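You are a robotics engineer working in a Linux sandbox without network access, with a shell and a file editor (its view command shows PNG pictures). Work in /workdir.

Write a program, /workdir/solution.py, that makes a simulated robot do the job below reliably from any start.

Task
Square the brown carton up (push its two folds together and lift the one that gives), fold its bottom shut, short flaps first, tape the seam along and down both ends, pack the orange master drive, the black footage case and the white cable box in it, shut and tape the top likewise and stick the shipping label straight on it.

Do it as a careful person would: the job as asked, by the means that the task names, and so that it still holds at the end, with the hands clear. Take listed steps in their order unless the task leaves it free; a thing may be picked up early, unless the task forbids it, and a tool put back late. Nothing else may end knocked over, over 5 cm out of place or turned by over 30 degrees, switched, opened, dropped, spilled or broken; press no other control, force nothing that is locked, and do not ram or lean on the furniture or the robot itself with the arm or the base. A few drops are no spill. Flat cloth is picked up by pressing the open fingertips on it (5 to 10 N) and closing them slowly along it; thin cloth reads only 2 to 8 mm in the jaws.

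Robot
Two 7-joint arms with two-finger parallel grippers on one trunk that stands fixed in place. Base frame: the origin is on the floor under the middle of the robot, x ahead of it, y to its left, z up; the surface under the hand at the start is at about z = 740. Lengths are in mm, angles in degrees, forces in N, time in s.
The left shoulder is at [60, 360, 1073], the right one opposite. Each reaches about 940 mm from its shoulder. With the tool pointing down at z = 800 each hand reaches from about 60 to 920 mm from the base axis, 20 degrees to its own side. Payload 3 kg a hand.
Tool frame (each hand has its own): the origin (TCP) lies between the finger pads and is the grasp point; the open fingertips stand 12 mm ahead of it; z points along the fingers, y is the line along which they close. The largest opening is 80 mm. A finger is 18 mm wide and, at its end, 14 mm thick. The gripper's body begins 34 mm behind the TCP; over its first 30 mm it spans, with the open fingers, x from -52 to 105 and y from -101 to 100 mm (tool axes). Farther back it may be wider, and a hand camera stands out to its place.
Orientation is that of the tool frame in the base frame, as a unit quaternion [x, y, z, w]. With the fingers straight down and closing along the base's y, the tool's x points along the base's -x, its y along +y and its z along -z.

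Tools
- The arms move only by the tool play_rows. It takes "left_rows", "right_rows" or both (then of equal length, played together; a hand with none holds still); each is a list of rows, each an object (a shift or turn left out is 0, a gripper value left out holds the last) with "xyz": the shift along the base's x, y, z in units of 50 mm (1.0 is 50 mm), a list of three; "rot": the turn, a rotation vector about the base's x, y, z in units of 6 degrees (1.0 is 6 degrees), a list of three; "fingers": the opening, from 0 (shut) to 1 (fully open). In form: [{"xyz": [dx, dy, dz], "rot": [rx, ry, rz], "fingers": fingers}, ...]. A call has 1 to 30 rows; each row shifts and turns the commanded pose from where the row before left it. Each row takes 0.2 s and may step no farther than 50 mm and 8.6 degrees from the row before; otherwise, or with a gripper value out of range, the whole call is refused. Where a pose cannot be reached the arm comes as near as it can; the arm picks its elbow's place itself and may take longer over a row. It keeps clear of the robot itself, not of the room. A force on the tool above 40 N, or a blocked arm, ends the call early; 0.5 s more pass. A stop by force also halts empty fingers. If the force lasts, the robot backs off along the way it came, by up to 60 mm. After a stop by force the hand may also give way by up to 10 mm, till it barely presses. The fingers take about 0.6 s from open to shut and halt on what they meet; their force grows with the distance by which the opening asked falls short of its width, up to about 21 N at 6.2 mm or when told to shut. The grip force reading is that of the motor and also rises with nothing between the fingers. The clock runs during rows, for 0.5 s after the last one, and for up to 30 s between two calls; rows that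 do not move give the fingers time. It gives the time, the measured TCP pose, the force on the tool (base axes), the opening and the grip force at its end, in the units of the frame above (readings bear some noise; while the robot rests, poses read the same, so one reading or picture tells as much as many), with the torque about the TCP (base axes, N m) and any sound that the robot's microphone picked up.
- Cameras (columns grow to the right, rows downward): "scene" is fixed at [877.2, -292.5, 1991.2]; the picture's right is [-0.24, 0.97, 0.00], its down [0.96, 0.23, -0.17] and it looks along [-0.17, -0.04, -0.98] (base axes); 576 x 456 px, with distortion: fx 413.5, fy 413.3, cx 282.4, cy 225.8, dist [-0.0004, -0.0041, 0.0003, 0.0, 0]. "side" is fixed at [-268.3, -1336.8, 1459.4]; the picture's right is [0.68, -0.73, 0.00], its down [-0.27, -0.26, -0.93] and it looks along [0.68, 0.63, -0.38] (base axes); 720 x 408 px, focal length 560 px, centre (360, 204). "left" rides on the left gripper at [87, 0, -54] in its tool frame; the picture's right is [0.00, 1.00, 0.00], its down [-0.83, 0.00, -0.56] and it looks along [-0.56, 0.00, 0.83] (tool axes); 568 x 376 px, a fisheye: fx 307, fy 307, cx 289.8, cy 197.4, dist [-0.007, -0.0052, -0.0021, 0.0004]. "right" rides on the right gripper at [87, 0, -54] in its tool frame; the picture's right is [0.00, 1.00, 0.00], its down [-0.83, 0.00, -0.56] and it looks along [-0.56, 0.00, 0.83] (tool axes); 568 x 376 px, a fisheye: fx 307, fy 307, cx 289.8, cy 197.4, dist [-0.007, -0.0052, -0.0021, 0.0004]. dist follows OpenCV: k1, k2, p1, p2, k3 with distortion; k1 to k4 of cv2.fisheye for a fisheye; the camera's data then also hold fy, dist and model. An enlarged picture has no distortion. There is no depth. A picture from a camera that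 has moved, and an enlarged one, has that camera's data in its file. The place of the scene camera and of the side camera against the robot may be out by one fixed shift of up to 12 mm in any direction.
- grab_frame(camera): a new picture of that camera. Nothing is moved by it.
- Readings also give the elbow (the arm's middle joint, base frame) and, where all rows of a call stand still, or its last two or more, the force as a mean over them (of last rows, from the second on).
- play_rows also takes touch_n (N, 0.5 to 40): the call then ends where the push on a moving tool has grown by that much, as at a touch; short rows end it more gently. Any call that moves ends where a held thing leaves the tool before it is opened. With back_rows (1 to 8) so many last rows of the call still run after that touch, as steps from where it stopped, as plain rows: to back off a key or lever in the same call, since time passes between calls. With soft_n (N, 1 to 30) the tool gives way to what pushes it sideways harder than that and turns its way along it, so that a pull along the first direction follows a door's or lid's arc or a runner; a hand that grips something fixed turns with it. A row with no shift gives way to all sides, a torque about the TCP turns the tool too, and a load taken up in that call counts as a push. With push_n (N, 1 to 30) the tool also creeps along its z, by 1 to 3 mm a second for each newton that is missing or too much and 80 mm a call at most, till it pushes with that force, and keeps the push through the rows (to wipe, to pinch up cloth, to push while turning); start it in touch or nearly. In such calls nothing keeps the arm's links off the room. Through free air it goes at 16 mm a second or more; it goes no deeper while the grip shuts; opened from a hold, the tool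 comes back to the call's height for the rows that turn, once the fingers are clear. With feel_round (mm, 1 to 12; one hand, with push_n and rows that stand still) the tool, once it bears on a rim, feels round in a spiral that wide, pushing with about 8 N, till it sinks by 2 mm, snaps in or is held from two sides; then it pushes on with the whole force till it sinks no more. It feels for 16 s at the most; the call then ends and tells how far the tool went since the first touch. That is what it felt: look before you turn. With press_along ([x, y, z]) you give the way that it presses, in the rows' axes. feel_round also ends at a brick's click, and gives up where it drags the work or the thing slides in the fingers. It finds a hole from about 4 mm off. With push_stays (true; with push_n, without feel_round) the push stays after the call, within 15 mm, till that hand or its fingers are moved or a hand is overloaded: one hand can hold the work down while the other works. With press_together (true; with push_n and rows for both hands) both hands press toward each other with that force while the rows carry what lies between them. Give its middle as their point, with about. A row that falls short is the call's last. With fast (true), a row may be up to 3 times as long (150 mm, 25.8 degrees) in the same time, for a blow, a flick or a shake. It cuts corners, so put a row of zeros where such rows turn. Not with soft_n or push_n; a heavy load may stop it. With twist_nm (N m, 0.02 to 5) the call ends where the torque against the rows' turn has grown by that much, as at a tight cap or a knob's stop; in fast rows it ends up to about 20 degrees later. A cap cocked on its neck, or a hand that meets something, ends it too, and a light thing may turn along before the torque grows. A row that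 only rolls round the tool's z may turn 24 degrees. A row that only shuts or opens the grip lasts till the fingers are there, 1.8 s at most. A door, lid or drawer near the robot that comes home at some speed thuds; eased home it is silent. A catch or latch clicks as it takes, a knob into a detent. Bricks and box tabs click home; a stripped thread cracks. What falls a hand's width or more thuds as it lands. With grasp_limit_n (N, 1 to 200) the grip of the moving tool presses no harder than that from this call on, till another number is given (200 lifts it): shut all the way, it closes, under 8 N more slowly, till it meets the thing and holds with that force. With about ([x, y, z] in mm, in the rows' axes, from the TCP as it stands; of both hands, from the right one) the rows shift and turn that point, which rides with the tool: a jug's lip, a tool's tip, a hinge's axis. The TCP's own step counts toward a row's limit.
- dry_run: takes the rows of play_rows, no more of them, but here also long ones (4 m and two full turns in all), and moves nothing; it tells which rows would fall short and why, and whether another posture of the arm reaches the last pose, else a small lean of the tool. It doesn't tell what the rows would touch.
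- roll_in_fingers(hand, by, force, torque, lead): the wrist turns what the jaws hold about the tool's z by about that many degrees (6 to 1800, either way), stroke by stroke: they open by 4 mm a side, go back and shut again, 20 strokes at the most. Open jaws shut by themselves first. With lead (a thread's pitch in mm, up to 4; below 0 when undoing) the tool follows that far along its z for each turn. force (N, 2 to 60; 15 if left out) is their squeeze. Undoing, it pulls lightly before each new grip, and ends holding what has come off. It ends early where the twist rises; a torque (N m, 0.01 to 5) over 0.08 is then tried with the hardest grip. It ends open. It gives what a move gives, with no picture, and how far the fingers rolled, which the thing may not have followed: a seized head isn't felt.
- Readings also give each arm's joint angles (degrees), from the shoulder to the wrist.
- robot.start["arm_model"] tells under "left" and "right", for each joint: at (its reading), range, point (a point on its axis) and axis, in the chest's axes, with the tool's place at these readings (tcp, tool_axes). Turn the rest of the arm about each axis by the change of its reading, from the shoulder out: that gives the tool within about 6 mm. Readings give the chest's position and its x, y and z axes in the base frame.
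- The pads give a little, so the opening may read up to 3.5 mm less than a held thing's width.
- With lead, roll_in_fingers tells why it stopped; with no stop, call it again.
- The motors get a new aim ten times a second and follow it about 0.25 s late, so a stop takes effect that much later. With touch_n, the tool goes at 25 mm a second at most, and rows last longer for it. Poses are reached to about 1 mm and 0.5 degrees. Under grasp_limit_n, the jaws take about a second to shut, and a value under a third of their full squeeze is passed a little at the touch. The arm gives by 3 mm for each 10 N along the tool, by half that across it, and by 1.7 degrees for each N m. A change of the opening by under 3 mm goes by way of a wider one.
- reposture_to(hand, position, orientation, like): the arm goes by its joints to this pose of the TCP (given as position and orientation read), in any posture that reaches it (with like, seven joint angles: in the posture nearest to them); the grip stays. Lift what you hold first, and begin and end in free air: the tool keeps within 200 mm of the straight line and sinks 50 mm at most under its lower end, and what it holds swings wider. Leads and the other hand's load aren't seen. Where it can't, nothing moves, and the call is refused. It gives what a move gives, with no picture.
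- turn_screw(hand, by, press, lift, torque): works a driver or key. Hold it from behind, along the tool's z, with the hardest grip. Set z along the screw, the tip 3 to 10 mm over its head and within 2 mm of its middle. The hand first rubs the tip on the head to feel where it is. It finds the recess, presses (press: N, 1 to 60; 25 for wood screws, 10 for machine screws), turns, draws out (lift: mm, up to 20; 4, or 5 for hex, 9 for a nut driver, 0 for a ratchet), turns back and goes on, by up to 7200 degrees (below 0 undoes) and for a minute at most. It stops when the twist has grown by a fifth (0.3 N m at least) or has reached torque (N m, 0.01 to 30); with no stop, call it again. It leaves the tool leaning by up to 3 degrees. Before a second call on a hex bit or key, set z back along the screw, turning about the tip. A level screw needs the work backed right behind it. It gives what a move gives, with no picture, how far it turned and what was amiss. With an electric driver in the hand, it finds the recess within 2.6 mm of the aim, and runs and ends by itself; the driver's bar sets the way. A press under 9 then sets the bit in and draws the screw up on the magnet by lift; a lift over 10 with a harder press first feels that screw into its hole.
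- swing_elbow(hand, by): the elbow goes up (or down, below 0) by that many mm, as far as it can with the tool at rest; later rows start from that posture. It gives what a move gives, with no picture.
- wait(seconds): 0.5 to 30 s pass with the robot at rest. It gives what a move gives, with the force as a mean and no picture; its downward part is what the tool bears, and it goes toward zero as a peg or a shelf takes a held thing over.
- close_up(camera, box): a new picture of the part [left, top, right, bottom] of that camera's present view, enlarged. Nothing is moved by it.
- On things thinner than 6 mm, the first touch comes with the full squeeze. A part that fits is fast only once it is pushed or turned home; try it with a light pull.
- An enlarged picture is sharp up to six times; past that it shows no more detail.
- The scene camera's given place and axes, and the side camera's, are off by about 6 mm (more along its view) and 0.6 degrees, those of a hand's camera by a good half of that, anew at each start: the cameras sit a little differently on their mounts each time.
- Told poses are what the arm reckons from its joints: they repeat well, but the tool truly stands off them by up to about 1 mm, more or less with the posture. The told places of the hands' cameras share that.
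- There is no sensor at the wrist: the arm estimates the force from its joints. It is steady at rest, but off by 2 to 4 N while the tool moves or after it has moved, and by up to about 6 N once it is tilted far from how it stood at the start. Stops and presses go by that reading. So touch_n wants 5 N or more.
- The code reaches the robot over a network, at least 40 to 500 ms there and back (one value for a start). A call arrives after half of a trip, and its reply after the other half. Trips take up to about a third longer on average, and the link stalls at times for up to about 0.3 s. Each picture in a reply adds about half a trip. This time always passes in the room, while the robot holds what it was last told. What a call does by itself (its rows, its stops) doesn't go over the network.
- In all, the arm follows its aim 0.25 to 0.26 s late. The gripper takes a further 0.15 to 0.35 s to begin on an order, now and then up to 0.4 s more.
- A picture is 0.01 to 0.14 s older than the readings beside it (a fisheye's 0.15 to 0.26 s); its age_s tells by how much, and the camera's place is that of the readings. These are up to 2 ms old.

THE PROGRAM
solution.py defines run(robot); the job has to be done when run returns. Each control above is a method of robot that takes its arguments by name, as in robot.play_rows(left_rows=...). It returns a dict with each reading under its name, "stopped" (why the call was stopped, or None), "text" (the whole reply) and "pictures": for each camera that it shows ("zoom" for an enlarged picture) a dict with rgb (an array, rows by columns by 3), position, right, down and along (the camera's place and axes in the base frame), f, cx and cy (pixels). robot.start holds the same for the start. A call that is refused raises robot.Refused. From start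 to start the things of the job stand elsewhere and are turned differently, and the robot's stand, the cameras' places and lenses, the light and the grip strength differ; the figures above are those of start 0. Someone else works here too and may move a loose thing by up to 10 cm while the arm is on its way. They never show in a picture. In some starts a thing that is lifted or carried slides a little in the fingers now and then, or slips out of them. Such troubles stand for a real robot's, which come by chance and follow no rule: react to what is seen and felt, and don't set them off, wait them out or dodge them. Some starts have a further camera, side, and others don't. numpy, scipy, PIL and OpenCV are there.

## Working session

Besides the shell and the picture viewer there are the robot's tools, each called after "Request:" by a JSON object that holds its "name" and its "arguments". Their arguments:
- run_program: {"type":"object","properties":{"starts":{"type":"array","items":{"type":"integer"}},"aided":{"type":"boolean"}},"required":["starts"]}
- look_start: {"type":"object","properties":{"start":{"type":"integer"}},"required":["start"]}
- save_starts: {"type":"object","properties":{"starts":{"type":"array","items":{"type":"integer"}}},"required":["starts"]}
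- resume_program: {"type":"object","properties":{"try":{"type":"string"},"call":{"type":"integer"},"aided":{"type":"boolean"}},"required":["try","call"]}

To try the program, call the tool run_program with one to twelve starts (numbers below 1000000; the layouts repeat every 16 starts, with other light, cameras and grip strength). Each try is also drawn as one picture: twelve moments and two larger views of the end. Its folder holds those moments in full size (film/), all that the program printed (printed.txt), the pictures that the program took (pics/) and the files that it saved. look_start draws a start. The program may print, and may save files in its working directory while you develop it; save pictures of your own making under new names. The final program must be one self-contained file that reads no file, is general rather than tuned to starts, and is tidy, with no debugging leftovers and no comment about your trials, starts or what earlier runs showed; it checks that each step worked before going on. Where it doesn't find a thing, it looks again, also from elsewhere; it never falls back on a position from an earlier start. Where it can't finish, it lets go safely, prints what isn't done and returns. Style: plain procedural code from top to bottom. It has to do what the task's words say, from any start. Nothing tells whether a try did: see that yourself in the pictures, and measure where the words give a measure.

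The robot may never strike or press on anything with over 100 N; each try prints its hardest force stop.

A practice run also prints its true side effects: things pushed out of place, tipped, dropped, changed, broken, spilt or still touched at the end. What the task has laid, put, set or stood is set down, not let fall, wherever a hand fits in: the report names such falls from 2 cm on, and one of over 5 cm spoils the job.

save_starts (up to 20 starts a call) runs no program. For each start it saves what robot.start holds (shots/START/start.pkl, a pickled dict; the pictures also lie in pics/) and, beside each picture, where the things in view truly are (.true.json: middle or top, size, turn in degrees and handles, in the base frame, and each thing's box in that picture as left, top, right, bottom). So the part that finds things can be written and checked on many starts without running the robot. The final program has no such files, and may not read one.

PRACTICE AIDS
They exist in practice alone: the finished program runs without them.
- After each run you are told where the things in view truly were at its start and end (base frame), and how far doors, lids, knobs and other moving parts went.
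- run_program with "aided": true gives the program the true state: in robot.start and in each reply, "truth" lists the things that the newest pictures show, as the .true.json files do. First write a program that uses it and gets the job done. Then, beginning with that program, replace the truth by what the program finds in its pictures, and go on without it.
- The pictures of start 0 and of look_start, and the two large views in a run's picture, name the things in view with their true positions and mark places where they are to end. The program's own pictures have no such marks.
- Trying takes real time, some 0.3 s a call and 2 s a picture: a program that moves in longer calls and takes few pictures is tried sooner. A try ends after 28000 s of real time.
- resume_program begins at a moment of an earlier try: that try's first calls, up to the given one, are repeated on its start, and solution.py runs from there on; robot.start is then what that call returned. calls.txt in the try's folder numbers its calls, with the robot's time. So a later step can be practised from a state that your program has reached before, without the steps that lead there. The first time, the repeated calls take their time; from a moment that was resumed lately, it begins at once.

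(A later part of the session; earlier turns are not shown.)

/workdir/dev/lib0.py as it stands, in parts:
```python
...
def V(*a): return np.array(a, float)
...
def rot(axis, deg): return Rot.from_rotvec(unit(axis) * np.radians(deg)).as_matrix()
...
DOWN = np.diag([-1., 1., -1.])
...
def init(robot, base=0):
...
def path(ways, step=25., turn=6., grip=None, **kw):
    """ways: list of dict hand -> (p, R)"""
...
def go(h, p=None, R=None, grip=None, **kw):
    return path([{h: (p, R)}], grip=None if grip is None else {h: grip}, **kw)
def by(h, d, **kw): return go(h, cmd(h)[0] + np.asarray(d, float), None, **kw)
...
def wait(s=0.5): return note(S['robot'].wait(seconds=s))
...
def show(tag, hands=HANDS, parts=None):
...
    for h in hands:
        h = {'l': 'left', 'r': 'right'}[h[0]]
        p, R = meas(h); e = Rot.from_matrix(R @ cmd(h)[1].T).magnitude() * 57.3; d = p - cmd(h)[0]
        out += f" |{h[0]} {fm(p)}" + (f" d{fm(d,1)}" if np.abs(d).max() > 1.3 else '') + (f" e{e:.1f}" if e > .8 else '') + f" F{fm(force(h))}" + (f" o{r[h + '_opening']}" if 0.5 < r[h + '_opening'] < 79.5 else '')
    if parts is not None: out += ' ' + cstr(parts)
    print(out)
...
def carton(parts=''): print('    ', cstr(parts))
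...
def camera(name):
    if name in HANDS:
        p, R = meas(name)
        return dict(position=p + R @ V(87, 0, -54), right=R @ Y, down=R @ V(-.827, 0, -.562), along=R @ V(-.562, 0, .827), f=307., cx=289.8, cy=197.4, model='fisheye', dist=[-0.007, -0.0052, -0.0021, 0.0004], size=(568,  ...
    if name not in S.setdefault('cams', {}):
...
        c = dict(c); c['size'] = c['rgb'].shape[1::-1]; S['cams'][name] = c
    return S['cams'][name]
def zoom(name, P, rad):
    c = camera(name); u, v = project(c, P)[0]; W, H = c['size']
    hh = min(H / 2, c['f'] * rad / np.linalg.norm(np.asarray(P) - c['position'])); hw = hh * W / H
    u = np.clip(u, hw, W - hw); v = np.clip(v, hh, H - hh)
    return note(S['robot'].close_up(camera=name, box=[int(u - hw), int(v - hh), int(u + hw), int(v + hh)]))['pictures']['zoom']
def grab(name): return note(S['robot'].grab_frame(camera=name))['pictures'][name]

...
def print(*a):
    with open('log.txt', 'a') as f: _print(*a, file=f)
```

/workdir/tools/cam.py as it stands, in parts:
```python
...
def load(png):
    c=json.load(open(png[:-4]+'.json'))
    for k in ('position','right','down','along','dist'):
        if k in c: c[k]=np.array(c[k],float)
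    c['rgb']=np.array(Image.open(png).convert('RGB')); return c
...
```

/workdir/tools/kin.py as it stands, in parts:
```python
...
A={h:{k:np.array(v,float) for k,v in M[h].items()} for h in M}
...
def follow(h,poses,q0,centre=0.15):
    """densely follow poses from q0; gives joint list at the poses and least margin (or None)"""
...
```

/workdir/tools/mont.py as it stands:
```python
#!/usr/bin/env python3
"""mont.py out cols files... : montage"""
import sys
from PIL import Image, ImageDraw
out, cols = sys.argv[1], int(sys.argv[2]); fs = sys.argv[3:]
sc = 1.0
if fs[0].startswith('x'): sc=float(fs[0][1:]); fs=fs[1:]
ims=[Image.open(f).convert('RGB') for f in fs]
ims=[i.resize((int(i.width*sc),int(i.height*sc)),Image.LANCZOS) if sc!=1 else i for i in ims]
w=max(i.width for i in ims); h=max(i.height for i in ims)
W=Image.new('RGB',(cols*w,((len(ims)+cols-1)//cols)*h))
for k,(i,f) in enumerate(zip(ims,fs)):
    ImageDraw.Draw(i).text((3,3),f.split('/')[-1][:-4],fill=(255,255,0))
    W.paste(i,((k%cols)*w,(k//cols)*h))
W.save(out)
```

```bash
cd /workdir && ls dev tools runs && cat dev/lib0.py && cat dev/g0.py && cat dev/e1.py && cat dev/mk.sh tools/last.sh
```

```text
dev:
e1.py
e2.py
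g0.py
lib0.py
mk.sh

runs:
002_start2
003_start2
004_start2
005_start2
006_start2
007_start2
008_start2
009_start2
010_start2
011_start2
012_start2
013_start2
014_start2

tools:
cam.py
kin.py
last.sh
mont.py
import numpy as np, json, time
from scipy.spatial.transform import Rotation as Rot
np.set_printoptions(precision=1, suppress=True, linewidth=200)
HANDS = ('left', 'right')
S = {}
def V(*a): return np.array(a, float)
def unit(v): v = np.asarray(v, float); return v / np.linalg.norm(v)
def rot(axis, deg): return Rot.from_rotvec(unit(axis) * np.radians(deg)).as_matrix()
X, Y, Z = np.eye(3)
DOWN = np.diag([-1., 1., -1.])
def frame(z, x):
    z = unit(z); x = np.asarray(x, float); x = unit(x - z * (x @ z))
    return np.column_stack([x, np.cross(z, x), z])
def init(robot, base=0):
    S['base'] = base
    S['robot'] = robot
    r = robot.start
    if 'left_position' not in r: r = robot.wait(seconds=0.5)
    S['r'] = r; S['cmd'] = {h: meas(h) for h in HANDS}
    S['truth'] = {}
    note(r)
    if base: camera('side')
def note(r):
    if 'left_position' in r: S['r'] = r
    if r.get('truth'):
        S['seen'] = [t['name'] for t in r['truth']]
        for t in r['truth']: S['truth'][t['name']] = t
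    return r
def meas(h): return np.array(S['r'][h + '_position']), Rot.from_quat(S['r'][h + '_orientation']).as_matrix()
def force(h): return np.array(S['r'][h + '_wrist_force'])
def cmd(h): return S['cmd'][h]
def sync(h): S['cmd'][h] = meas(h)
def path(ways, step=25., turn=6., grip=None, **kw):
    """ways: list of dict hand -> (p, R)"""
    hands = sorted({h for w in ways for h in w})
    rows = {h: [] for h in hands}; poses = {h: [] for h in hands}
    cur = {h: cmd(h) for h in hands}
    for w in ways:
        d = {}
        for h in hands:
            p, R = w.get(h, cur[h])
            p = cur[h][0] if p is None else np.asarray(p, float); R = cur[h][1] if R is None else R
            d[h] = (p - cur[h][0], Rot.from_matrix(R @ cur[h][1].T).as_rotvec(degrees=True))
        n = max(1, int(np.ceil(max(max(np.linalg.norm(a) / step, np.linalg.norm(b) / turn) for a, b in d.values()) - 1e-6)))
        for h in hands:
            a, b = d[h]
            for i in range(n):
                row = {'xyz': (a / n / 50).tolist(), 'rot': (b / n / 6).tolist()}
                if grip and h in grip: row['fingers'] = grip[h] / 80.
                rows[h].append(row)
                cur[h] = (cur[h][0] + a / n, Rot.from_rotvec(b / n, degrees=True).as_matrix() @ cur[h][1])
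                poses[h].append(cur[h])
    N = len(rows[hands[0]])
    for i in range(0, N, 30):
        r = note(S['robot'].play_rows(**{h + '_rows': rows[h][i:i + 30] for h in hands}, **kw))
        extra = {k: v for k, v in r.items() if not k.startswith(('left_', 'right_', 'chest', 'left joints', 'right joints', 'stop')) and k not in ('text', 'time', 'truth', 'pictures', 'stopped')}
        if extra: print('   extra', extra)
        if r['stopped'] or any('out of reach' in k for k in r):
            print('   STOP', str(r['stopped'])[11:75])
            for h in hands: sync(h)
            return r
        for h in hands: S['cmd'][h] = poses[h][min(N, i + 30) - 1]
    return r
def go(h, p=None, R=None, grip=None, **kw):
    return path([{h: (p, R)}], grip=None if grip is None else {h: grip}, **kw)
def by(h, d, **kw): return go(h, cmd(h)[0] + np.asarray(d, float), None, **kw)
def fingers(h, mm, n=1, **kw): return path([{h: (None, None)}] * n, grip={h: mm}, **kw)
def repost(h, p, R, like=None):
    kw = {} if like is None else {'like': list(map(float, like))}
    r = note(S['robot'].reposture_to(hand=h, position=list(map(float, p)), orientation=Rot.from_matrix(R).as_quat().tolist(), **kw))
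    S['cmd'][h] = (np.asarray(p, float), R)
    if r['stopped']: print('   STOP', r['stopped']); sync(h)
    return r
def wait(s=0.5): return note(S['robot'].wait(seconds=s))
def fm(v, n=0): return ','.join(f'{x:.{n}f}' for x in v)
def show(tag, hands=HANDS, parts=None):
    r = S['r']; out = f"[{S['robot']._n - 1 + S.get('base', 0)}] {tag}"
    for h in hands:
        h = {'l': 'left', 'r': 'right'}[h[0]]
        p, R = meas(h); e = Rot.from_matrix(R @ cmd(h)[1].T).magnitude() * 57.3; d = p - cmd(h)[0]
        out += f" |{h[0]} {fm(p)}" + (f" d{fm(d,1)}" if np.abs(d).max() > 1.3 else '') + (f" e{e:.1f}" if e > .8 else '') + f" F{fm(force(h))}" + (f" o{r[h + '_opening']}" if 0.5 < r[h + '_opening'] < 79.5 else '')
    if parts is not None: out += ' ' + cstr(parts)
    print(out)
def cstr(parts=''):
    T = S['truth']; seen = S.get('seen', [])
    c = T.get('brown carton')
    if not c: return ''
    s = f"C {fm(c['centre'])} y{c['yaw']:.0f} t{c['tilt']} "
    for n in sorted(T):
        k = ''.join(w[0] for w in n.split()[2:])
        if 'now' in T[n] and n in seen and (not parts or k in parts.split()): s += k + f"={T[n]['now']:.0f} "
    return s
def carton(parts=''): print('    ', cstr(parts))
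def project(c, P):
    d = np.atleast_2d(P) - c['position']
    x, y, z = d @ c['right'], d @ c['down'], d @ c['along']
    if c.get('model') == 'fisheye':
        r = np.hypot(x, y) + 1e-9; t = np.arctan2(r, z); k = c['dist']
        s = t * (1 + k[0] * t**2 + k[1] * t**4 + k[2] * t**6 + k[3] * t**8) / r
    else: s = 1 / z
    return np.column_stack([c['cx'] + c['f'] * x * s, c['cy'] + c.get('fy', c['f']) * y * s])
def camera(name):
    if name in HANDS:
        p, R = meas(name)
        return dict(position=p + R @ V(87, 0, -54), right=R @ Y, down=R @ V(-.827, 0, -.562), along=R @ V(-.562, 0, .827), f=307., cx=289.8, cy=197.4, model='fisheye', dist=[-0.007, -0.0052, -0.0021, 0.0004], size=(568, 376))
    if name not in S.setdefault('cams', {}):
        c = S['robot'].start.get('pictures', {}).get(name) or note(S['robot'].grab_frame(camera=name))['pictures'][name]
        c = dict(c); c['size'] = c['rgb'].shape[1::-1]; S['cams'][name] = c
    return S['cams'][name]
def zoom(name, P, rad):
    c = camera(name); u, v = project(c, P)[0]; W, H = c['size']
    hh = min(H / 2, c['f'] * rad / np.linalg.norm(np.asarray(P) - c['position'])); hw = hh * W / H
    u = np.clip(u, hw, W - hw); v = np.clip(v, hh, H - hh)
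    return note(S['robot'].close_up(camera=name, box=[int(u - hw), int(v - hh), int(u + hw), int(v + hh)]))['pictures']['zoom']
def grab(name): return note(S['robot'].grab_frame(camera=name))['pictures'][name]

def eye(at, target, up):
    """tool pose that puts the hand camera at `at`, looking at target, picture's down toward `up`"""
    a = unit(np.asarray(target, float) - at); d = np.asarray(up, float); d = unit(d - a * (d @ a))
    C = np.column_stack([np.cross(d, a), d, a]); T = np.column_stack([Y, unit(V(-.827, 0, -.562)), unit(V(-.562, 0, .827))])
    R = C @ T.T
    return np.asarray(at, float) - R @ V(87, 0, -54), R
def tip(p, R): return np.asarray(p, float) - R @ V(0, 0, 12), R
_print = print
def print(*a):
    with open('log.txt', 'a') as f: _print(*a, file=f)
def gun():
    g=S['truth'].get('red tape gun'); s=''
    if g and 'red tape gun' in S['seen']:
        p,R=meas('right'); s='in tool '+fm(R.T@(np.array(g['centre'])-p))
    print('    ',s,'T',S['r']['right_wrist_torque'],'q',fm(S['r']['right_joint angles']))
GP=V(-178,35,0); GR=frame(-Z,-X)
def gpose(P,d,th):
    u=-Z*np.cos(np.radians(th))-d*np.sin(np.radians(th)); w=np.cross(Z,d); G=np.column_stack([u,np.cross(w,u),w])
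    return np.asarray(P,float)+G@GP,G@GR
def cs(a): return V(0,np.cos(np.radians(a)),np.sin(np.radians(a)))
def run(robot):
    init(robot,20); t0=time.time()
    pl,RL=cmd('left'); pr,RR=cmd('right'); eL=V(-9,0,11); eR=V(0,-10,8)
    CL=pl+RL@eL-240*cs(1.6); CR=pr+RR@eR-170*cs(180-54.4)
    def st(sh,al,be,tl,pre=0):
        R1=rot(X,-tl)@rot(Z,-90)@DOWN; R2=rot(X,10+be)@DOWN
        return {'left':(CL+sh*Y+240*cs(be)-R1@eL,R1),'right':(CR+sh*Y+(170-pre)*cs(180-al)-R2@eR,R2)}
    for s in ((-90,56,2,15),(-90,62,6,25),(-90,72,10,36),(-90,82,12,44),(-90,88,12,46),(-90,88,12,46,2)):
        path([st(*s)],step=5,turn=2); show(str(s),parts='rw')
    zoom('side',(580,-330,850),170)
    go('left',*st(-90,88,8,42)['left'],step=4); show('low',parts='rw')
    by('left',(0,15,0),step=2); show('leave',parts='rw')
    by('left',(0,120,160)); show('leave',parts='rw')
    for al in (90,100,110):
        go('right',*st(-90,al,0,0,1)['right'],step=5); show(f'al {al}','r',parts='rw')
    for al in (100,90,85):
        go('right',*st(-90,al,0,0,1)['right'],step=5); show(f'al {al}','r',parts='rw')
    for k in range(3): by('right',(0,-15,5),step=3); show('off','r',parts='rw')
    wait(5); carton()
    zoom('side',(580,-330,850),170); carton()
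    print(time.time()-t0, CR)
#!/bin/bash
# mk.sh files... : concatenates into solution.py
cd /workdir/dev; cat "$@" > ../solution.py; python3 -m py_compile ../solution.py
#!/bin/bash
# last.sh [cols] [scale]: log of newest run and montage of its own pictures
cd /workdir; d=$(ls -d runs/* | sort -V | tail -1); echo $d; cat $d/log.txt 2>/dev/null | cut -c1-260; tail -8 $d/printed.txt | cut -c1-300
fs=$(ls $d/pics/*.png | grep -v '/000_'); [ -n "$fs" ] && tools/mont.py pics/m.png ${1:-2} x${2:-1} $fs; date +%T
```

View /workdir/start0/pics/000_scene.png

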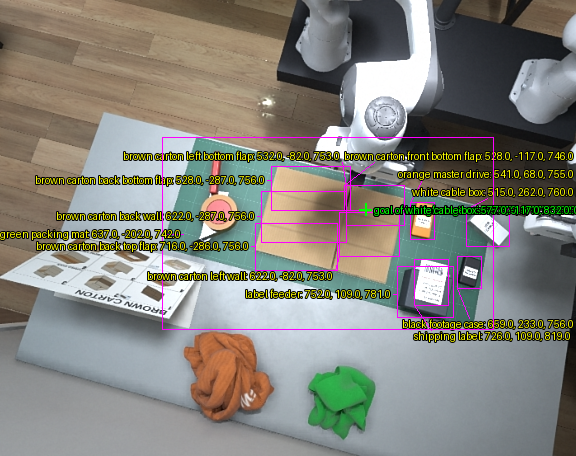

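```bash
cd /workdir && cat runs/014_start2/log.txt | cut -c1-200 && cat > dev/e1.py <<'EOF'
def cs(a): return V(0,np.cos(np.radians(a)),np.sin(np.radians(a)))
def run(robot):
    init(robot,34); t0=time.time()
    eR=V(0,-10,8); CR=V(555.7,-346.2-90,750.6)
    def st(al,pre=0,ln=10):
        R2=rot(X,ln)@DOWN
        return (CR+(170-pre)*cs(180-al)-R2@eR,R2)
    for al in (120,130,140,150):
        go('right',*st(al,1),step=5); camera('side'); grab('side'); show(f'al {al}','r',parts='rw')
    for al in (140,130,120,110,100,90,80,70):
        go('right',*st(al,-1),step=5); show(f'al {al}','r',parts='rw')
    for k in range(2): by('right',(0,-15,5),step=3); show('off','r',parts='rw')
    wait(5); carton()
    zoom('side',(580,-330,850),170); carton()
EOF
dev/mk.sh lib0.py e1.py
```

```text
[22] (-90, 56, 2, 15) |l 555,-183,758 F1,4,-1 |r 555,-523,901 F-1,-0,2 o20.5 C 580,-314,750 y-90 t2 rw=57 
[23] (-90, 62, 6, 25) |l 555,-182,773 F1,4,0 |r 555,-508,911 F-0,-2,-0 o20.8 C 581,-313,759 y-90 t6 rw=67 
[24] (-90, 72, 10, 36) |l 555,-184,787 F0,5,0 |r 555,-482,923 F-2,-2,4 o20.8 C 580,-314,767 y-90 t10 rw=81 
[25] (-90, 82, 12, 44) |l 555,-186,794 F2,4,-1 |r 555,-453,931 F-2,-1,5 o20.1 C 581,-315,771 y-90 t12 rw=93 
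[26] (-90, 88, 12, 46) |l 555,-185,792 F1,2,-1 |r 556,-436,933 d-0.2,-0.3,1.6 F-0,-1,7 o20.1 C 581,-315,770 y-90 t12 rw=99 
[27] (-90, 88, 12, 46, 2) |l 555,-185,792 F2,2,-0 |r 556,-436,933 d0.0,-0.2,3.5 F-2,-1,11 o20.1 C 581,-315,770 y-90 t12 rw=99 
[29] low |l 555,-183,777 F0,4,-0 |r 556,-436,933 d0.1,-0.1,3.5 F-1,0,11 o20.1 C 581,-313,762 y-90 t8 rw=95 
[30] leave |l 555,-168,777 F0,2,1 |r 556,-436,933 d0.2,-0.1,3.5 F-1,1,11 o20.1 C 581,-312,746 y-90 t0 rw=87 
[31] leave |l 555,-48,937 F1,2,1 |r 556,-436,933 d0.2,0.1,3.5 F1,1,10 o20.1 C 581,-312,746 y-90 t0 rw=87 
[32] al 90 |r 556,-428,931 d0.2,0.1,2.0 F1,-2,8 o20.1 C 581,-312,746 y-90 t0 rw=89 
[33] al 100 |r 556,-398,930 d0.3,0.8,3.3 F-1,1,10 o20.1 C 581,-312,746 y-90 t0 rw=99 
[34] al 110 |r 556,-368,923 d0.1,1.5,4.1 F-2,2,12 o19.8 C 581,-312,746 y-90 t0 rw=109 
[35] al 100 |r 556,-397,930 d0.2,1.2,3.1 F-0,2,8 o20.1 C 581,-312,746 y-90 t0 rw=99 
[36] al 90 |r 556,-427,931 d0.2,0.5,2.2 F-2,2,7 o20.1 C 581,-312,746 y-90 t0 rw=89 
[37] al 85 |r 556,-442,930 d0.3,0.4,2.0 F-1,2,7 o20.1 C 581,-312,746 y-90 t0 rw=84 
[38] off |r 556,-458,932 d-0.1,-0.3,-1.4 F-1,3,0 o20.1 C 581,-309,746 y-90 t0 rw=50 
[39] off |r 556,-472,936 d-0.2,0.5,-2.0 F-1,1,-0 o20.1 C 581,-309,746 y-90 t0 rw=43 
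[40] off |r 556,-487,942 d-0.1,0.4,-1.9 F-2,1,1 o20.1 C 581,-309,746 y-90 t0 rw=43 
     C 581,-309,746 y-90 t0 bbf=0 btf=0 bw=137 lbf=0 lw=43 rbf=0 rtf=-0 rw=43 
     C 581,-309,746 y-90 t0 bbf=0 btf=0 bw=137 lbf=0 lw=43 rbf=0 rtf=-0 rw=43 
46.22195529937744 [ 555.7 -346.2  750.6]
```

Request:
{"name": "resume_program", "arguments": {"try": "014_start2", "call": 34, "aided": true}}

```text
start 2: the program ran to its end; ended at 89 s after 21 calls; force stops 2, the hardest at 45 N; side effects: none; picture: runs/015_start2/film.png
truly, at the start (base frame, mm): brown carton middle [580.0, -185.0, 746.0], turned -90.0 degrees; orange master drive middle [479.0, 10.0, 755.0], turned -115.0 degrees; brown carton inside top [535.0, -185.0, 832.0], turned -90.0 degrees; black footage case middle [448.0, 135.0, 756.0], turned 100.0 degrees; white cable box middle [568.0, 217.0, 759.0], turned 79.0 degrees; shipping label middle [685.0, 40.0, 819.0], turned -90.0 degrees; brown carton back bottom flap middle [486.0, -355.0, 756.0], turned to 0.0 degrees (shut 90.0, open 0.0); brown carton back wall middle [580.0, -355.0, 756.0], turned to 178.0 degrees (shut 90.0, open 0.0); brown carton right bottom flap middle [490.0, -390.0, 749.0], turned to -0.0 degrees (shut 90.0, open 0.0); green packing mat middle [595.0, -270.0, 742.0], turned -90.0 degrees; brown carton front bottom flap middle [486.0, -185.0, 746.0], turned to 0.0 degrees (shut 90.0, open 0.0); brown carton right wall middle [580.0, -390.0, 749.0], turned to 2.0 degrees (shut 90.0, open 0.0); brown carton left bottom flap middle [490.0, -150.0, 753.0], turned to 0.0 degrees (shut 90.0, open 0.0); brown carton left wall middle [580.0, -150.0, 753.0], turned to 2.0 degrees (shut 90.0, open 0.0);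 brown carton back top flap middle [674.0, -355.0, 756.0], turned to 0.0 degrees (shut 90.0, open 0.0); label feeder middle [711.0, 40.0, 781.0], turned -90.0 degrees
truly, at the end (base frame, mm): brown carton middle [584.0, -313.0, 746.0], turned -90.0 degrees; orange master drive middle [479.0, 10.0, 755.0], turned -115.0 degrees; brown carton inside top [539.0, -313.0, 832.0], turned -90.0 degrees; black footage case middle [448.0, 135.0, 756.0], turned 100.0 degrees; white cable box middle [568.0, 217.0, 759.0], turned 79.0 degrees; shipping label middle [685.0, 40.0, 819.0], turned -90.0 degrees; brown carton right wall middle [584.0, -464.0, 827.0], turned to 69.8 degrees (shut 90.0, open 0.0); brown carton right bottom flap middle [494.0, -464.0, 827.0], turned to 0.0 degrees (shut 90.0, open 0.0); brown carton back wall middle [584.0, -371.0, 909.0], turned to 110.2 degrees (shut 90.0, open 0.0); brown carton back bottom flap middle [490.0, -372.0, 909.0], turned to 0.0 degrees (shut 90.0, open 0.0); brown carton right top flap middle [674.0, -463.0, 827.0], turned to 0.0 degrees (shut 90.0, open 0.0); brown carton back top flap middle [678.0, -371.0, 909.0], turned to 0.0 degrees (shut 90.0, open 0.0); red tape gun middle [604.0, -616.0, 773.0], turned 10.0 degrees; brown carton left wall middle [583.0, -220.0, 828.0], turned to 69.8 degrees (shut 90.0, open 0.0); brown carton left bottom flap middle [493.0, -221.0, 828.0], turned to 0.0 degrees (shut 90.0, open 0.0); brown carton left top flap middle [673.0, -220.0, 828.0], turned to 0.0 degrees (shut 90.0, open 0.0)
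truly, parts that move: brown carton back bottom flap turns from 90 (shut) to 0 (open) degrees: 0 at the start, 0 to 0 on the way, 0 at the end; brown carton back wall turns from 90 (shut) to 0 (open) degrees: 178 at the start, 45 to 178 on the way, 110.2 at the end; brown carton right bottom flap turns from 90 (shut) to 0 (open) degrees: -0 at the start, -0 to -0 on the way, 0 at the end; brown carton front bottom flap turns from 90 (shut) to 0 (open) degrees: 0 at the start, 0 to 0.8 on the way, 0.8 at the end; brown carton right wall turns from 90 (shut) to 0 (open) degrees: 2 at the start, 2 to 135 on the way, 69.8 at the end; brown carton left bottom flap turns from 90 (shut) to 0 (open) degrees: 0 at the start, 0 to 0 on the way, 0 at the end; brown carton left wall turns from 90 (shut) to 0 (open) degrees: 2 at the start, 2 to 135 on the way, 69.8 at the end; brown carton back top flap turns from 90 (shut) to 0 (open) degrees: 0 at the start, 0 to 0 on the way, 0 at the end
```

```bash
cd /workdir && tools/last.sh 3 0.7
```

```text
runs/015_start2
[37] al 120 |r 555,-343,904 d-0.4,0.1,-2.9 F1,1,5 o20.1 C 581,-326,746 y-90 t0 rw=124 
[39] al 130 |r 555,-320,885 d-0.7,-1.4,-4.6 F-0,1,2 o20.1 C 580,-326,746 y-90 t0 rw=134 
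   STOP row 6 (right hand): the force on the tool passed its limit at 43
[41] al 140 |r 560,-306,884 F0,2,3 o24.2 C 585,-315,746 y-90 t0 rw=135 
   STOP row 6 (right hand): the force on the tool passed its limit at 45
[43] al 150 |r 562,-303,883 F1,0,1 o21.4 C 587,-308,746 y-90 t0 rw=135 
[44] al 140 |r 560,-301,882 d4.5,-4.2,11.7 e0.8 F5,-7,22 o21.7 C 587,-306,746 y-90 t0 rw=135 
[45] al 130 |r 556,-318,891 F-1,2,-1 o21.1 C 582,-311,746 y-90 t0 rw=130 
[46] al 120 |r 556,-343,908 F-1,2,2 o21.4 C 583,-312,746 y-90 t0 rw=120 
[47] al 110 |r 556,-370,921 F-2,2,1 o21.1 C 583,-313,746 y-90 t0 rw=110 
[48] al 100 |r 556,-398,928 F-1,3,2 o21.4 C 583,-313,746 y-90 t0 rw=100 
[49] al 90 |r 556,-428,931 F-0,3,3 o21.4 C 584,-313,746 y-90 t0 rw=90 
[50] al 80 |r 556,-457,929 F1,3,2 o21.1 C 584,-313,746 y-90 t0 rw=80 
[51] al 70 |r 556,-486,922 F0,2,3 o21.1 C 584,-313,746 y-90 t0 rw=70 
[52] off |r 556,-501,925 F-1,2,-1 o21.1 C 584,-313,746 y-90 t0 rw=70 
[53] off |r 556,-516,930 F-2,2,-0 o21.1 C 584,-313,746 y-90 t0 rw=70 
     C 584,-313,746 y-90 t0 bbf=0 btf=0 bw=110 lbf=0 ltf=0 lw=70 rbf=0 rtf=0 rw=70 
     C 584,-313,746 y-90 t0 bbf=0 btf=0 bw=110 lbf=0 ltf=0 lw=70 rbf=0 rtf=0 rw=70 
13:44:10
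```

```bash
cd /workdir
cat tools/kin.py; python3 - <<'EOF'
import json,glob
for s in range(16):
    T=json.load(open(glob.glob(f'/workdir/shots/{s}/pics/*scene*.true.json')[0]))
    if isinstance(T,dict): T=T.get('things',T)
    print(s,[(t['name'][-14:],t.get('size')) for t in T if t['name'] in('brown carton back wall','brown carton left wall','orange master drive','white cable box','black footage case')])
for t in T: print(t)
EOF
```

```text
import numpy as np, pickle
from scipy.spatial.transform import Rotation as Rot
from scipy.optimize import least_squares
np.set_printoptions(precision=0, suppress=True, linewidth=200)
M=pickle.load(open('/workdir/shots/0/start.pkl','rb'))['arm_model']
X,Y,Z=np.eye(3); DOWN=np.diag([-1.,1,-1])
def V(*a): return np.array(a,float)
def unit(v): v=np.asarray(v,float); return v/np.linalg.norm(v)
def rot(a,deg):
    a=unit(a); t=np.radians(deg); K=np.array([[0,-a[2],a[1]],[a[2],0,-a[0]],[-a[1],a[0],0]])
    return np.eye(3)+np.sin(t)*K+(1-np.cos(t))*K@K
def frame(z,x):
    z=unit(z); x=np.asarray(x,float); x=unit(x-z*(x@z)); return np.column_stack([x,np.cross(z,x),z])
A={h:{k:np.array(v,float) for k,v in M[h].items()} for h in M}
def fk(h,q,full=False):
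    m=A[h]; R=np.eye(3); t=V(0,0,1073); P=[];W=[]
    for i in range(7):
        P.append(R@m['point'][i]+t); W.append(R@m['axis'][i])
        Ri=rot(m['axis'][i],q[i]-m['at'][i]); t=t+R@(m['point'][i]-Ri@m['point'][i]); R=R@Ri
    p=R@m['tcp']+t; Rt=R@m['tool_axes'].T
    return (p,Rt,np.array(P),np.array(W)) if full else (p,Rt)
def margin(h,q):
    r=A[h]['range']; return float(np.min(np.minimum(q-r[:,0],r[:,1]-q)))
def ik(h,p,R,q0,centre=0.0,it=60):
    q=np.array(q0,float); r=A[h]['range']; mid=r.mean(1); half=(r[:,1]-r[:,0])/2
    for k in range(it):
        pp,RR,P,W=fk(h,q,True)
        e=np.r_[(p-pp)/300,Rot.from_matrix(R@RR.T).as_rotvec()]
        if np.linalg.norm(e)<1e-4 and (k>it*0.6 or not centre): break
        J=np.vstack([np.cross(W,pp-P).T/300,W.T])
        Ji=J.T@np.linalg.inv(J@J.T+1e-4*np.eye(6)); d=Ji@e
        if centre and k<it*0.6: d+=(np.eye(7)-Ji@J)@(-centre*((q-mid)/half)**5)
        d*=min(1,0.3/max(np.abs(d).max(),1e-9))
        q=np.clip(q+np.degrees(d),r[:,0],r[:,1])
    return q,np.linalg.norm(e)<3e-3
def solutions(h,p,R,n=30,seed=0):
    rs=np.random.RandomState(seed); r=A[h]['range']; out=[]
    for i in range(n):
        q,ok=ik(h,p,R,A[h]['at'] if i==0 else rs.uniform(r[:,0],r[:,1])*[.6,.7,.6,1,1,1,1],centre=0.5,it=100)
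        if ok and all(np.abs(q-o).max()>25 for o in out): out.append(q)
    return sorted(out,key=lambda q:-margin(h,q))
def follow(h,poses,q0,centre=0.15):
    """densely follow poses from q0; gives joint list at the poses and least margin (or None)"""
    q=np.array(q0,float); out=[]; worst=1e9; p0,R0=fk(h,q)
    for p,R in poses:
        w=Rot.from_matrix(R@R0.T).as_rotvec(); n=int(max(np.linalg.norm(p-p0)/25,np.linalg.norm(w)*57.3/6))+1
        for i in range(1,n+1):
            q,ok=ik(h,p0+(p-p0)*i/n,Rot.from_rotvec(w*i/n).as_matrix()@R0,q,centre=centre,it=12)
            if not ok: return out,None
            worst=min(worst,margin(h,q))
        out.append(q); p0,R0=p,R
    return out,worst
0 [('e master drive', [56.0, 105.0, 22.0]), ('k footage case', [50.0, 85.0, 24.0]), ('hite cable box', [52.0, 110.0, 32.0]), ('rton back wall', None), ('rton left wall', None)]
1 [('e master drive', [56.0, 105.0, 22.0]), ('k footage case', [50.0, 85.0, 24.0]), ('hite cable box', [52.0, 110.0, 32.0]), ('rton back wall', None), ('rton left wall', None)]
2 [('e master drive', [56.0, 105.0, 22.0]), ('k footage case', [50.0, 85.0, 24.0]), ('hite cable box', [52.0, 110.0, 32.0]), ('rton back wall', None), ('rton left wall', None)]
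3 [('e master drive', [56.0, 105.0, 22.0]), ('k footage case', [50.0, 85.0, 24.0]), ('hite cable box', [52.0, 110.0, 32.0]), ('rton back wall', None)]
4 [('e master drive', [56.0, 105.0, 22.0]), ('k footage case', [50.0, 85.0, 24.0]), ('hite cable box', [52.0, 110.0, 32.0]), ('rton back wall', None), ('rton left wall', None)]
5 [('e master drive', [56.0, 105.0, 22.0]), ('k footage case', [50.0, 85.0, 24.0]), ('hite cable box', [52.0, 110.0, 32.0]), ('rton back wall', None), ('rton left wall', None)]
6 [('e master drive', [56.0, 105.0, 22.0]), ('k footage case', [50.0, 85.0, 24.0]), ('hite cable box', [52.0, 110.0, 32.0]), ('rton back wall', None), ('rton left wall', None)]
7 [('e master drive', [56.0, 105.0, 22.0]), ('k footage case', [50.0, 85.0, 24.0]), ('hite cable box', [52.0, 110.0, 32.0]), ('rton back wall', None), ('rton left wall', None)]
8 [('e master drive', [56.0, 105.0, 22.0]), ('k footage case', [50.0, 85.0, 24.0]), ('hite cable box', [52.0, 110.0, 32.0]), ('rton back wall', None), ('rton left wall', None)]
9 [('e master drive', [56.0, 105.0, 22.0]), ('k footage case', [50.0, 85.0, 24.0]), ('hite cable box', [52.0, 110.0, 32.0]), ('rton left wall', None), ('rton back wall', None)]
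10 [('e master drive', [56.0, 105.0, 22.0]), ('k footage case', [50.0, 85.0, 24.0]), ('hite cable box', [52.0, 110.0, 32.0]), ('rton back wall', None), ('rton left wall', None)]
11 [('e master drive', [56.0, 105.0, 22.0]), ('k footage case', [50.0, 85.0, 24.0]), ('hite cable box', [52.0, 110.0, 32.0]), ('rton back wall', None), ('rton left wall', None)]
12 [('e master drive', [56.0, 105.0, 22.0]), ('k footage case', [50.0, 85.0, 24.0]), ('hite cable box', [52.0, 110.0, 32.0]), ('rton left wall', None), ('rton back wall', None)]
13 [('e master drive', [56.0, 105.0, 22.0]), ('k footage case', [50.0, 85.0, 24.0]), ('hite cable box', [52.0, 110.0, 32.0]), ('rton left wall', None), ('rton back wall', None)]
14 [('e master drive', [56.0, 105.0, 22.0]), ('k footage case', [50.0, 85.0, 24.0]), ('hite cable box', [52.0, 110.0, 32.0]), ('rton back wall', None), ('rton left wall', None)]
15 [('e master drive', [56.0, 105.0, 22.0]), ('k footage case', [50.0, 85.0, 24.0]), ('hite cable box', [52.0, 110.0, 32.0]), ('rton back wall', None), ('rton left wall', None)]
{'name': 'brown carton', 'centre': [580.0, -135.0, 746.0], 'size': [240.0, 101.0, 4.0], 'yaw': -90.0, 'tilt': 0, 'foot_top_z': [744.0, 747.0]}
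{'name': 'orange master drive', 'centre': [473.0, 257.0, 755.0], 'size': [56.0, 105.0, 22.0], 'yaw': 100.0, 'tilt': 0, 'foot_top_z': [744.0, 766.0], 'box': [73, 312, 107, 361]}
{'name': 'brown carton inside', 'top': [535.0, -135.0, 832.0], 'size': [228.0, 158.0], 'yaw': -90.0}
{'name': 'black footage case', 'centre': [466.0, 38.0, 756.0], 'size': [50.0, 85.0, 24.0], 'yaw': -88.0, 'tilt': 0, 'foot_top_z': [744.0, 768.0], 'box': [167, 302, 193, 341]}
{'name': 'white cable box', 'centre': [635.0, 266.0, 760.0], 'size': [52.0, 110.0, 32.0], 'yaw': -126.0, 'tilt': 4, 'foot_top_z': [740.0, 779.0], 'box': [59, 248, 104, 298]}
{'name': 'shipping label', 'centre': [685.0, 90.0, 819.0], 'size': [76.0, 114.0, 0.0], 'yaw': -90.0, 'tilt': 0, 'foot_top_z': [818.0, 820.0], 'box': [127, 210, 162, 258]}
{'name': 'brown carton back wall', 'centre': [580.0, -305.0, 756.0], 'moves': 'turns', 'axis': [-1.0, 0.0, 0.0], 'pivot': [580.0, -425.0, 754.0], 'now': 178.0, 'shut_open': [90.0, 0.0], 'box': [259, 250, 287, 279]}
{'name': 'brown carton back top flap', 'centre': [674.0, -305.0, 756.0], 'handles': [[709.0, -305.0, 756.0]], 'moves': 'turns', 'axis': [0.0, 1.0, 0.0], 'pivot': [631.0, -305.0, 756.0], 'now': 0.0, 'shut_open': [90.0, 0.0], 'box': [295, 197, 344, 229]}
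{'name': 'green packing mat', 'centre': [595.0, -220.0, 742.0], 'size': [960.0, 370.0, 4.0], 'yaw': -90.0, 'tilt': 0, 'foot_top_z': [740.0, 744.0], 'box': [84, 162, 474, 363]}
{'name': 'brown carton right wall', 'centre': [580.0, -340.0, 749.0], 'moves': 'turns', 'axis': [-1.0, 0.0, 0.0], 'pivot': [580.0, -255.0, 747.0], 'now': 2.0, 'shut_open': [90.0, 0.0]}
{'name': 'brown carton front top flap', 'centre': [674.0, -135.0, 746.0], 'handles': [[709.0, -135.0, 746.0]], 'moves': 'turns', 'axis': [0.0, -1.0, 0.0], 'pivot': [631.0, -135.0, 746.0], 'now': 0.0, 'shut_open': [90.0, 0.0]}
{'name': 'brown carton back bottom flap', 'centre': [486.0, -305.0, 756.0], 'handles': [[451.0, -344.0, 756.0]], 'moves': 'turns', 'axis': [0.0, -1.0, 0.0], 'pivot': [529.0, -305.0, 756.0], 'now': 0.0, 'shut_open': [90.0, 0.0], 'box': [267, 275, 340, 312]}
{'name': 'brown carton left wall', 'centre': [580.0, -100.0, 753.0], 'moves': 'turns', 'axis': [-1.0, 0.0, 0.0], 'pivot': [580.0, -185.0, 754.0], 'now': 2.0, 'shut_open': [90.0, 0.0], 'box': [193, 245, 265, 292]}
{'name': 'brown carton left top flap', 'centre': [670.0, -100.0, 753.0], 'handles': [[705.0, -100.0, 753.0]], 'moves': 'turns', 'axis': [0.0, 1.0, -0.03], 'pivot': [627.0, -100.0, 753.0], 'now': 0.0, 'shut_open': [90.0, 0.0], 'box': [191, 219, 254, 256]}
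{'name': 'brown carton right bottom flap', 'centre': [490.0, -340.0, 749.0], 'handles': [[455.0, -313.0, 748.0]], 'moves': 'turns', 'axis': [0.0, 1.0, -0.03], 'pivot': [533.0, -340.0, 749.0], 'now': -0.0, 'shut_open': [90.0, 0.0]}
{'name': 'brown carton front bottom flap', 'centre': [486.0, -135.0, 746.0], 'handles': [[451.0, -96.0, 746.0]], 'moves': 'turns', 'axis': [0.0, 1.0, 0.0], 'pivot': [529.0, -135.0, 746.0], 'now': 0.0, 'shut_open': [90.0, 0.0], 'box': [205, 280, 298, 326]}
```

```bash
cd /workdir && cat > /tmp/k1.py <<'EOF'
import sys; sys.path.insert(0,'/workdir/tools')
from kin import *
for cx,cy in ((584,-342),(560,-160),(650,-320),(650,-160)):
  for a0 in (-45,-60):
    for h,s in (('left',1),('right',-1)):
        B=rot(X,-45*s)@rot(Z,-90*s)@DOWN
        poses=[(V(cx,cy+s*200,1000),rot(Z,-90*s)@DOWN),(V(cx,cy+s*150,830),rot(Y,a0)@B),(V(cx,cy+s*130,920),rot(Y,a0+45)@B),(V(cx,cy+s*130,880),rot(Y,a0+90)@B)]
        out,w=follow(h,poses,A[h]['at'])
        print(cx,cy,a0,h,w and round(w),out[1:])
EOF
python3 /tmp/k1.py
```

```text
584 -342 -45 left None []
584 -342 -45 right 4 [array([ -35.,   29.,    6.,  126.,   80.,   58., -205.]), array([ -33.,   21.,   10.,  116.,   40.,   69., -137.]), array([-28.,  45.,   7.,  86.,  25., 102., -99.])]
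584 -342 -60 left None []
584 -342 -60 right None []
560 -160 -45 left None []
560 -160 -45 right None []
560 -160 -60 left None []
560 -160 -60 right None []
650 -320 -45 left 5 [array([ 24.,  63.,  16.,  89., -26., -28., -56.]), array([ -1.,  66.,  56.,  82., -18.,  27., -54.]), array([ 20.,  86.,  46.,  27.,  14.,  80., -46.])]
650 -320 -45 right 12 [array([ -49.,   38.,   29.,  117.,   71.,   45., -197.]), array([ -44.,   31.,   27.,  106.,   32.,   66., -127.]), array([-32.,  57.,  19.,  68.,  20., 106., -88.])]
650 -320 -60 left None []
650 -320 -60 right None []
650 -160 -45 left 3 [array([-15.,  65.,  46., 115., -18., -30., -96.]), array([-22.,  52.,  58., 106.,   2.,  24., -76.]), array([ -9.,  64.,  46.,  76.,  19.,  69., -59.])]
650 -160 -45 right 2 [array([ -31.,   33.,   28.,  123.,   95.,   38., -207.]), array([ -25.,   25.,   23.,  115.,   45.,   55., -124.]), array([-20.,  48.,  17.,  84.,  30.,  93., -85.])]
650 -160 -60 left None []
650 -160 -60 right None []
```

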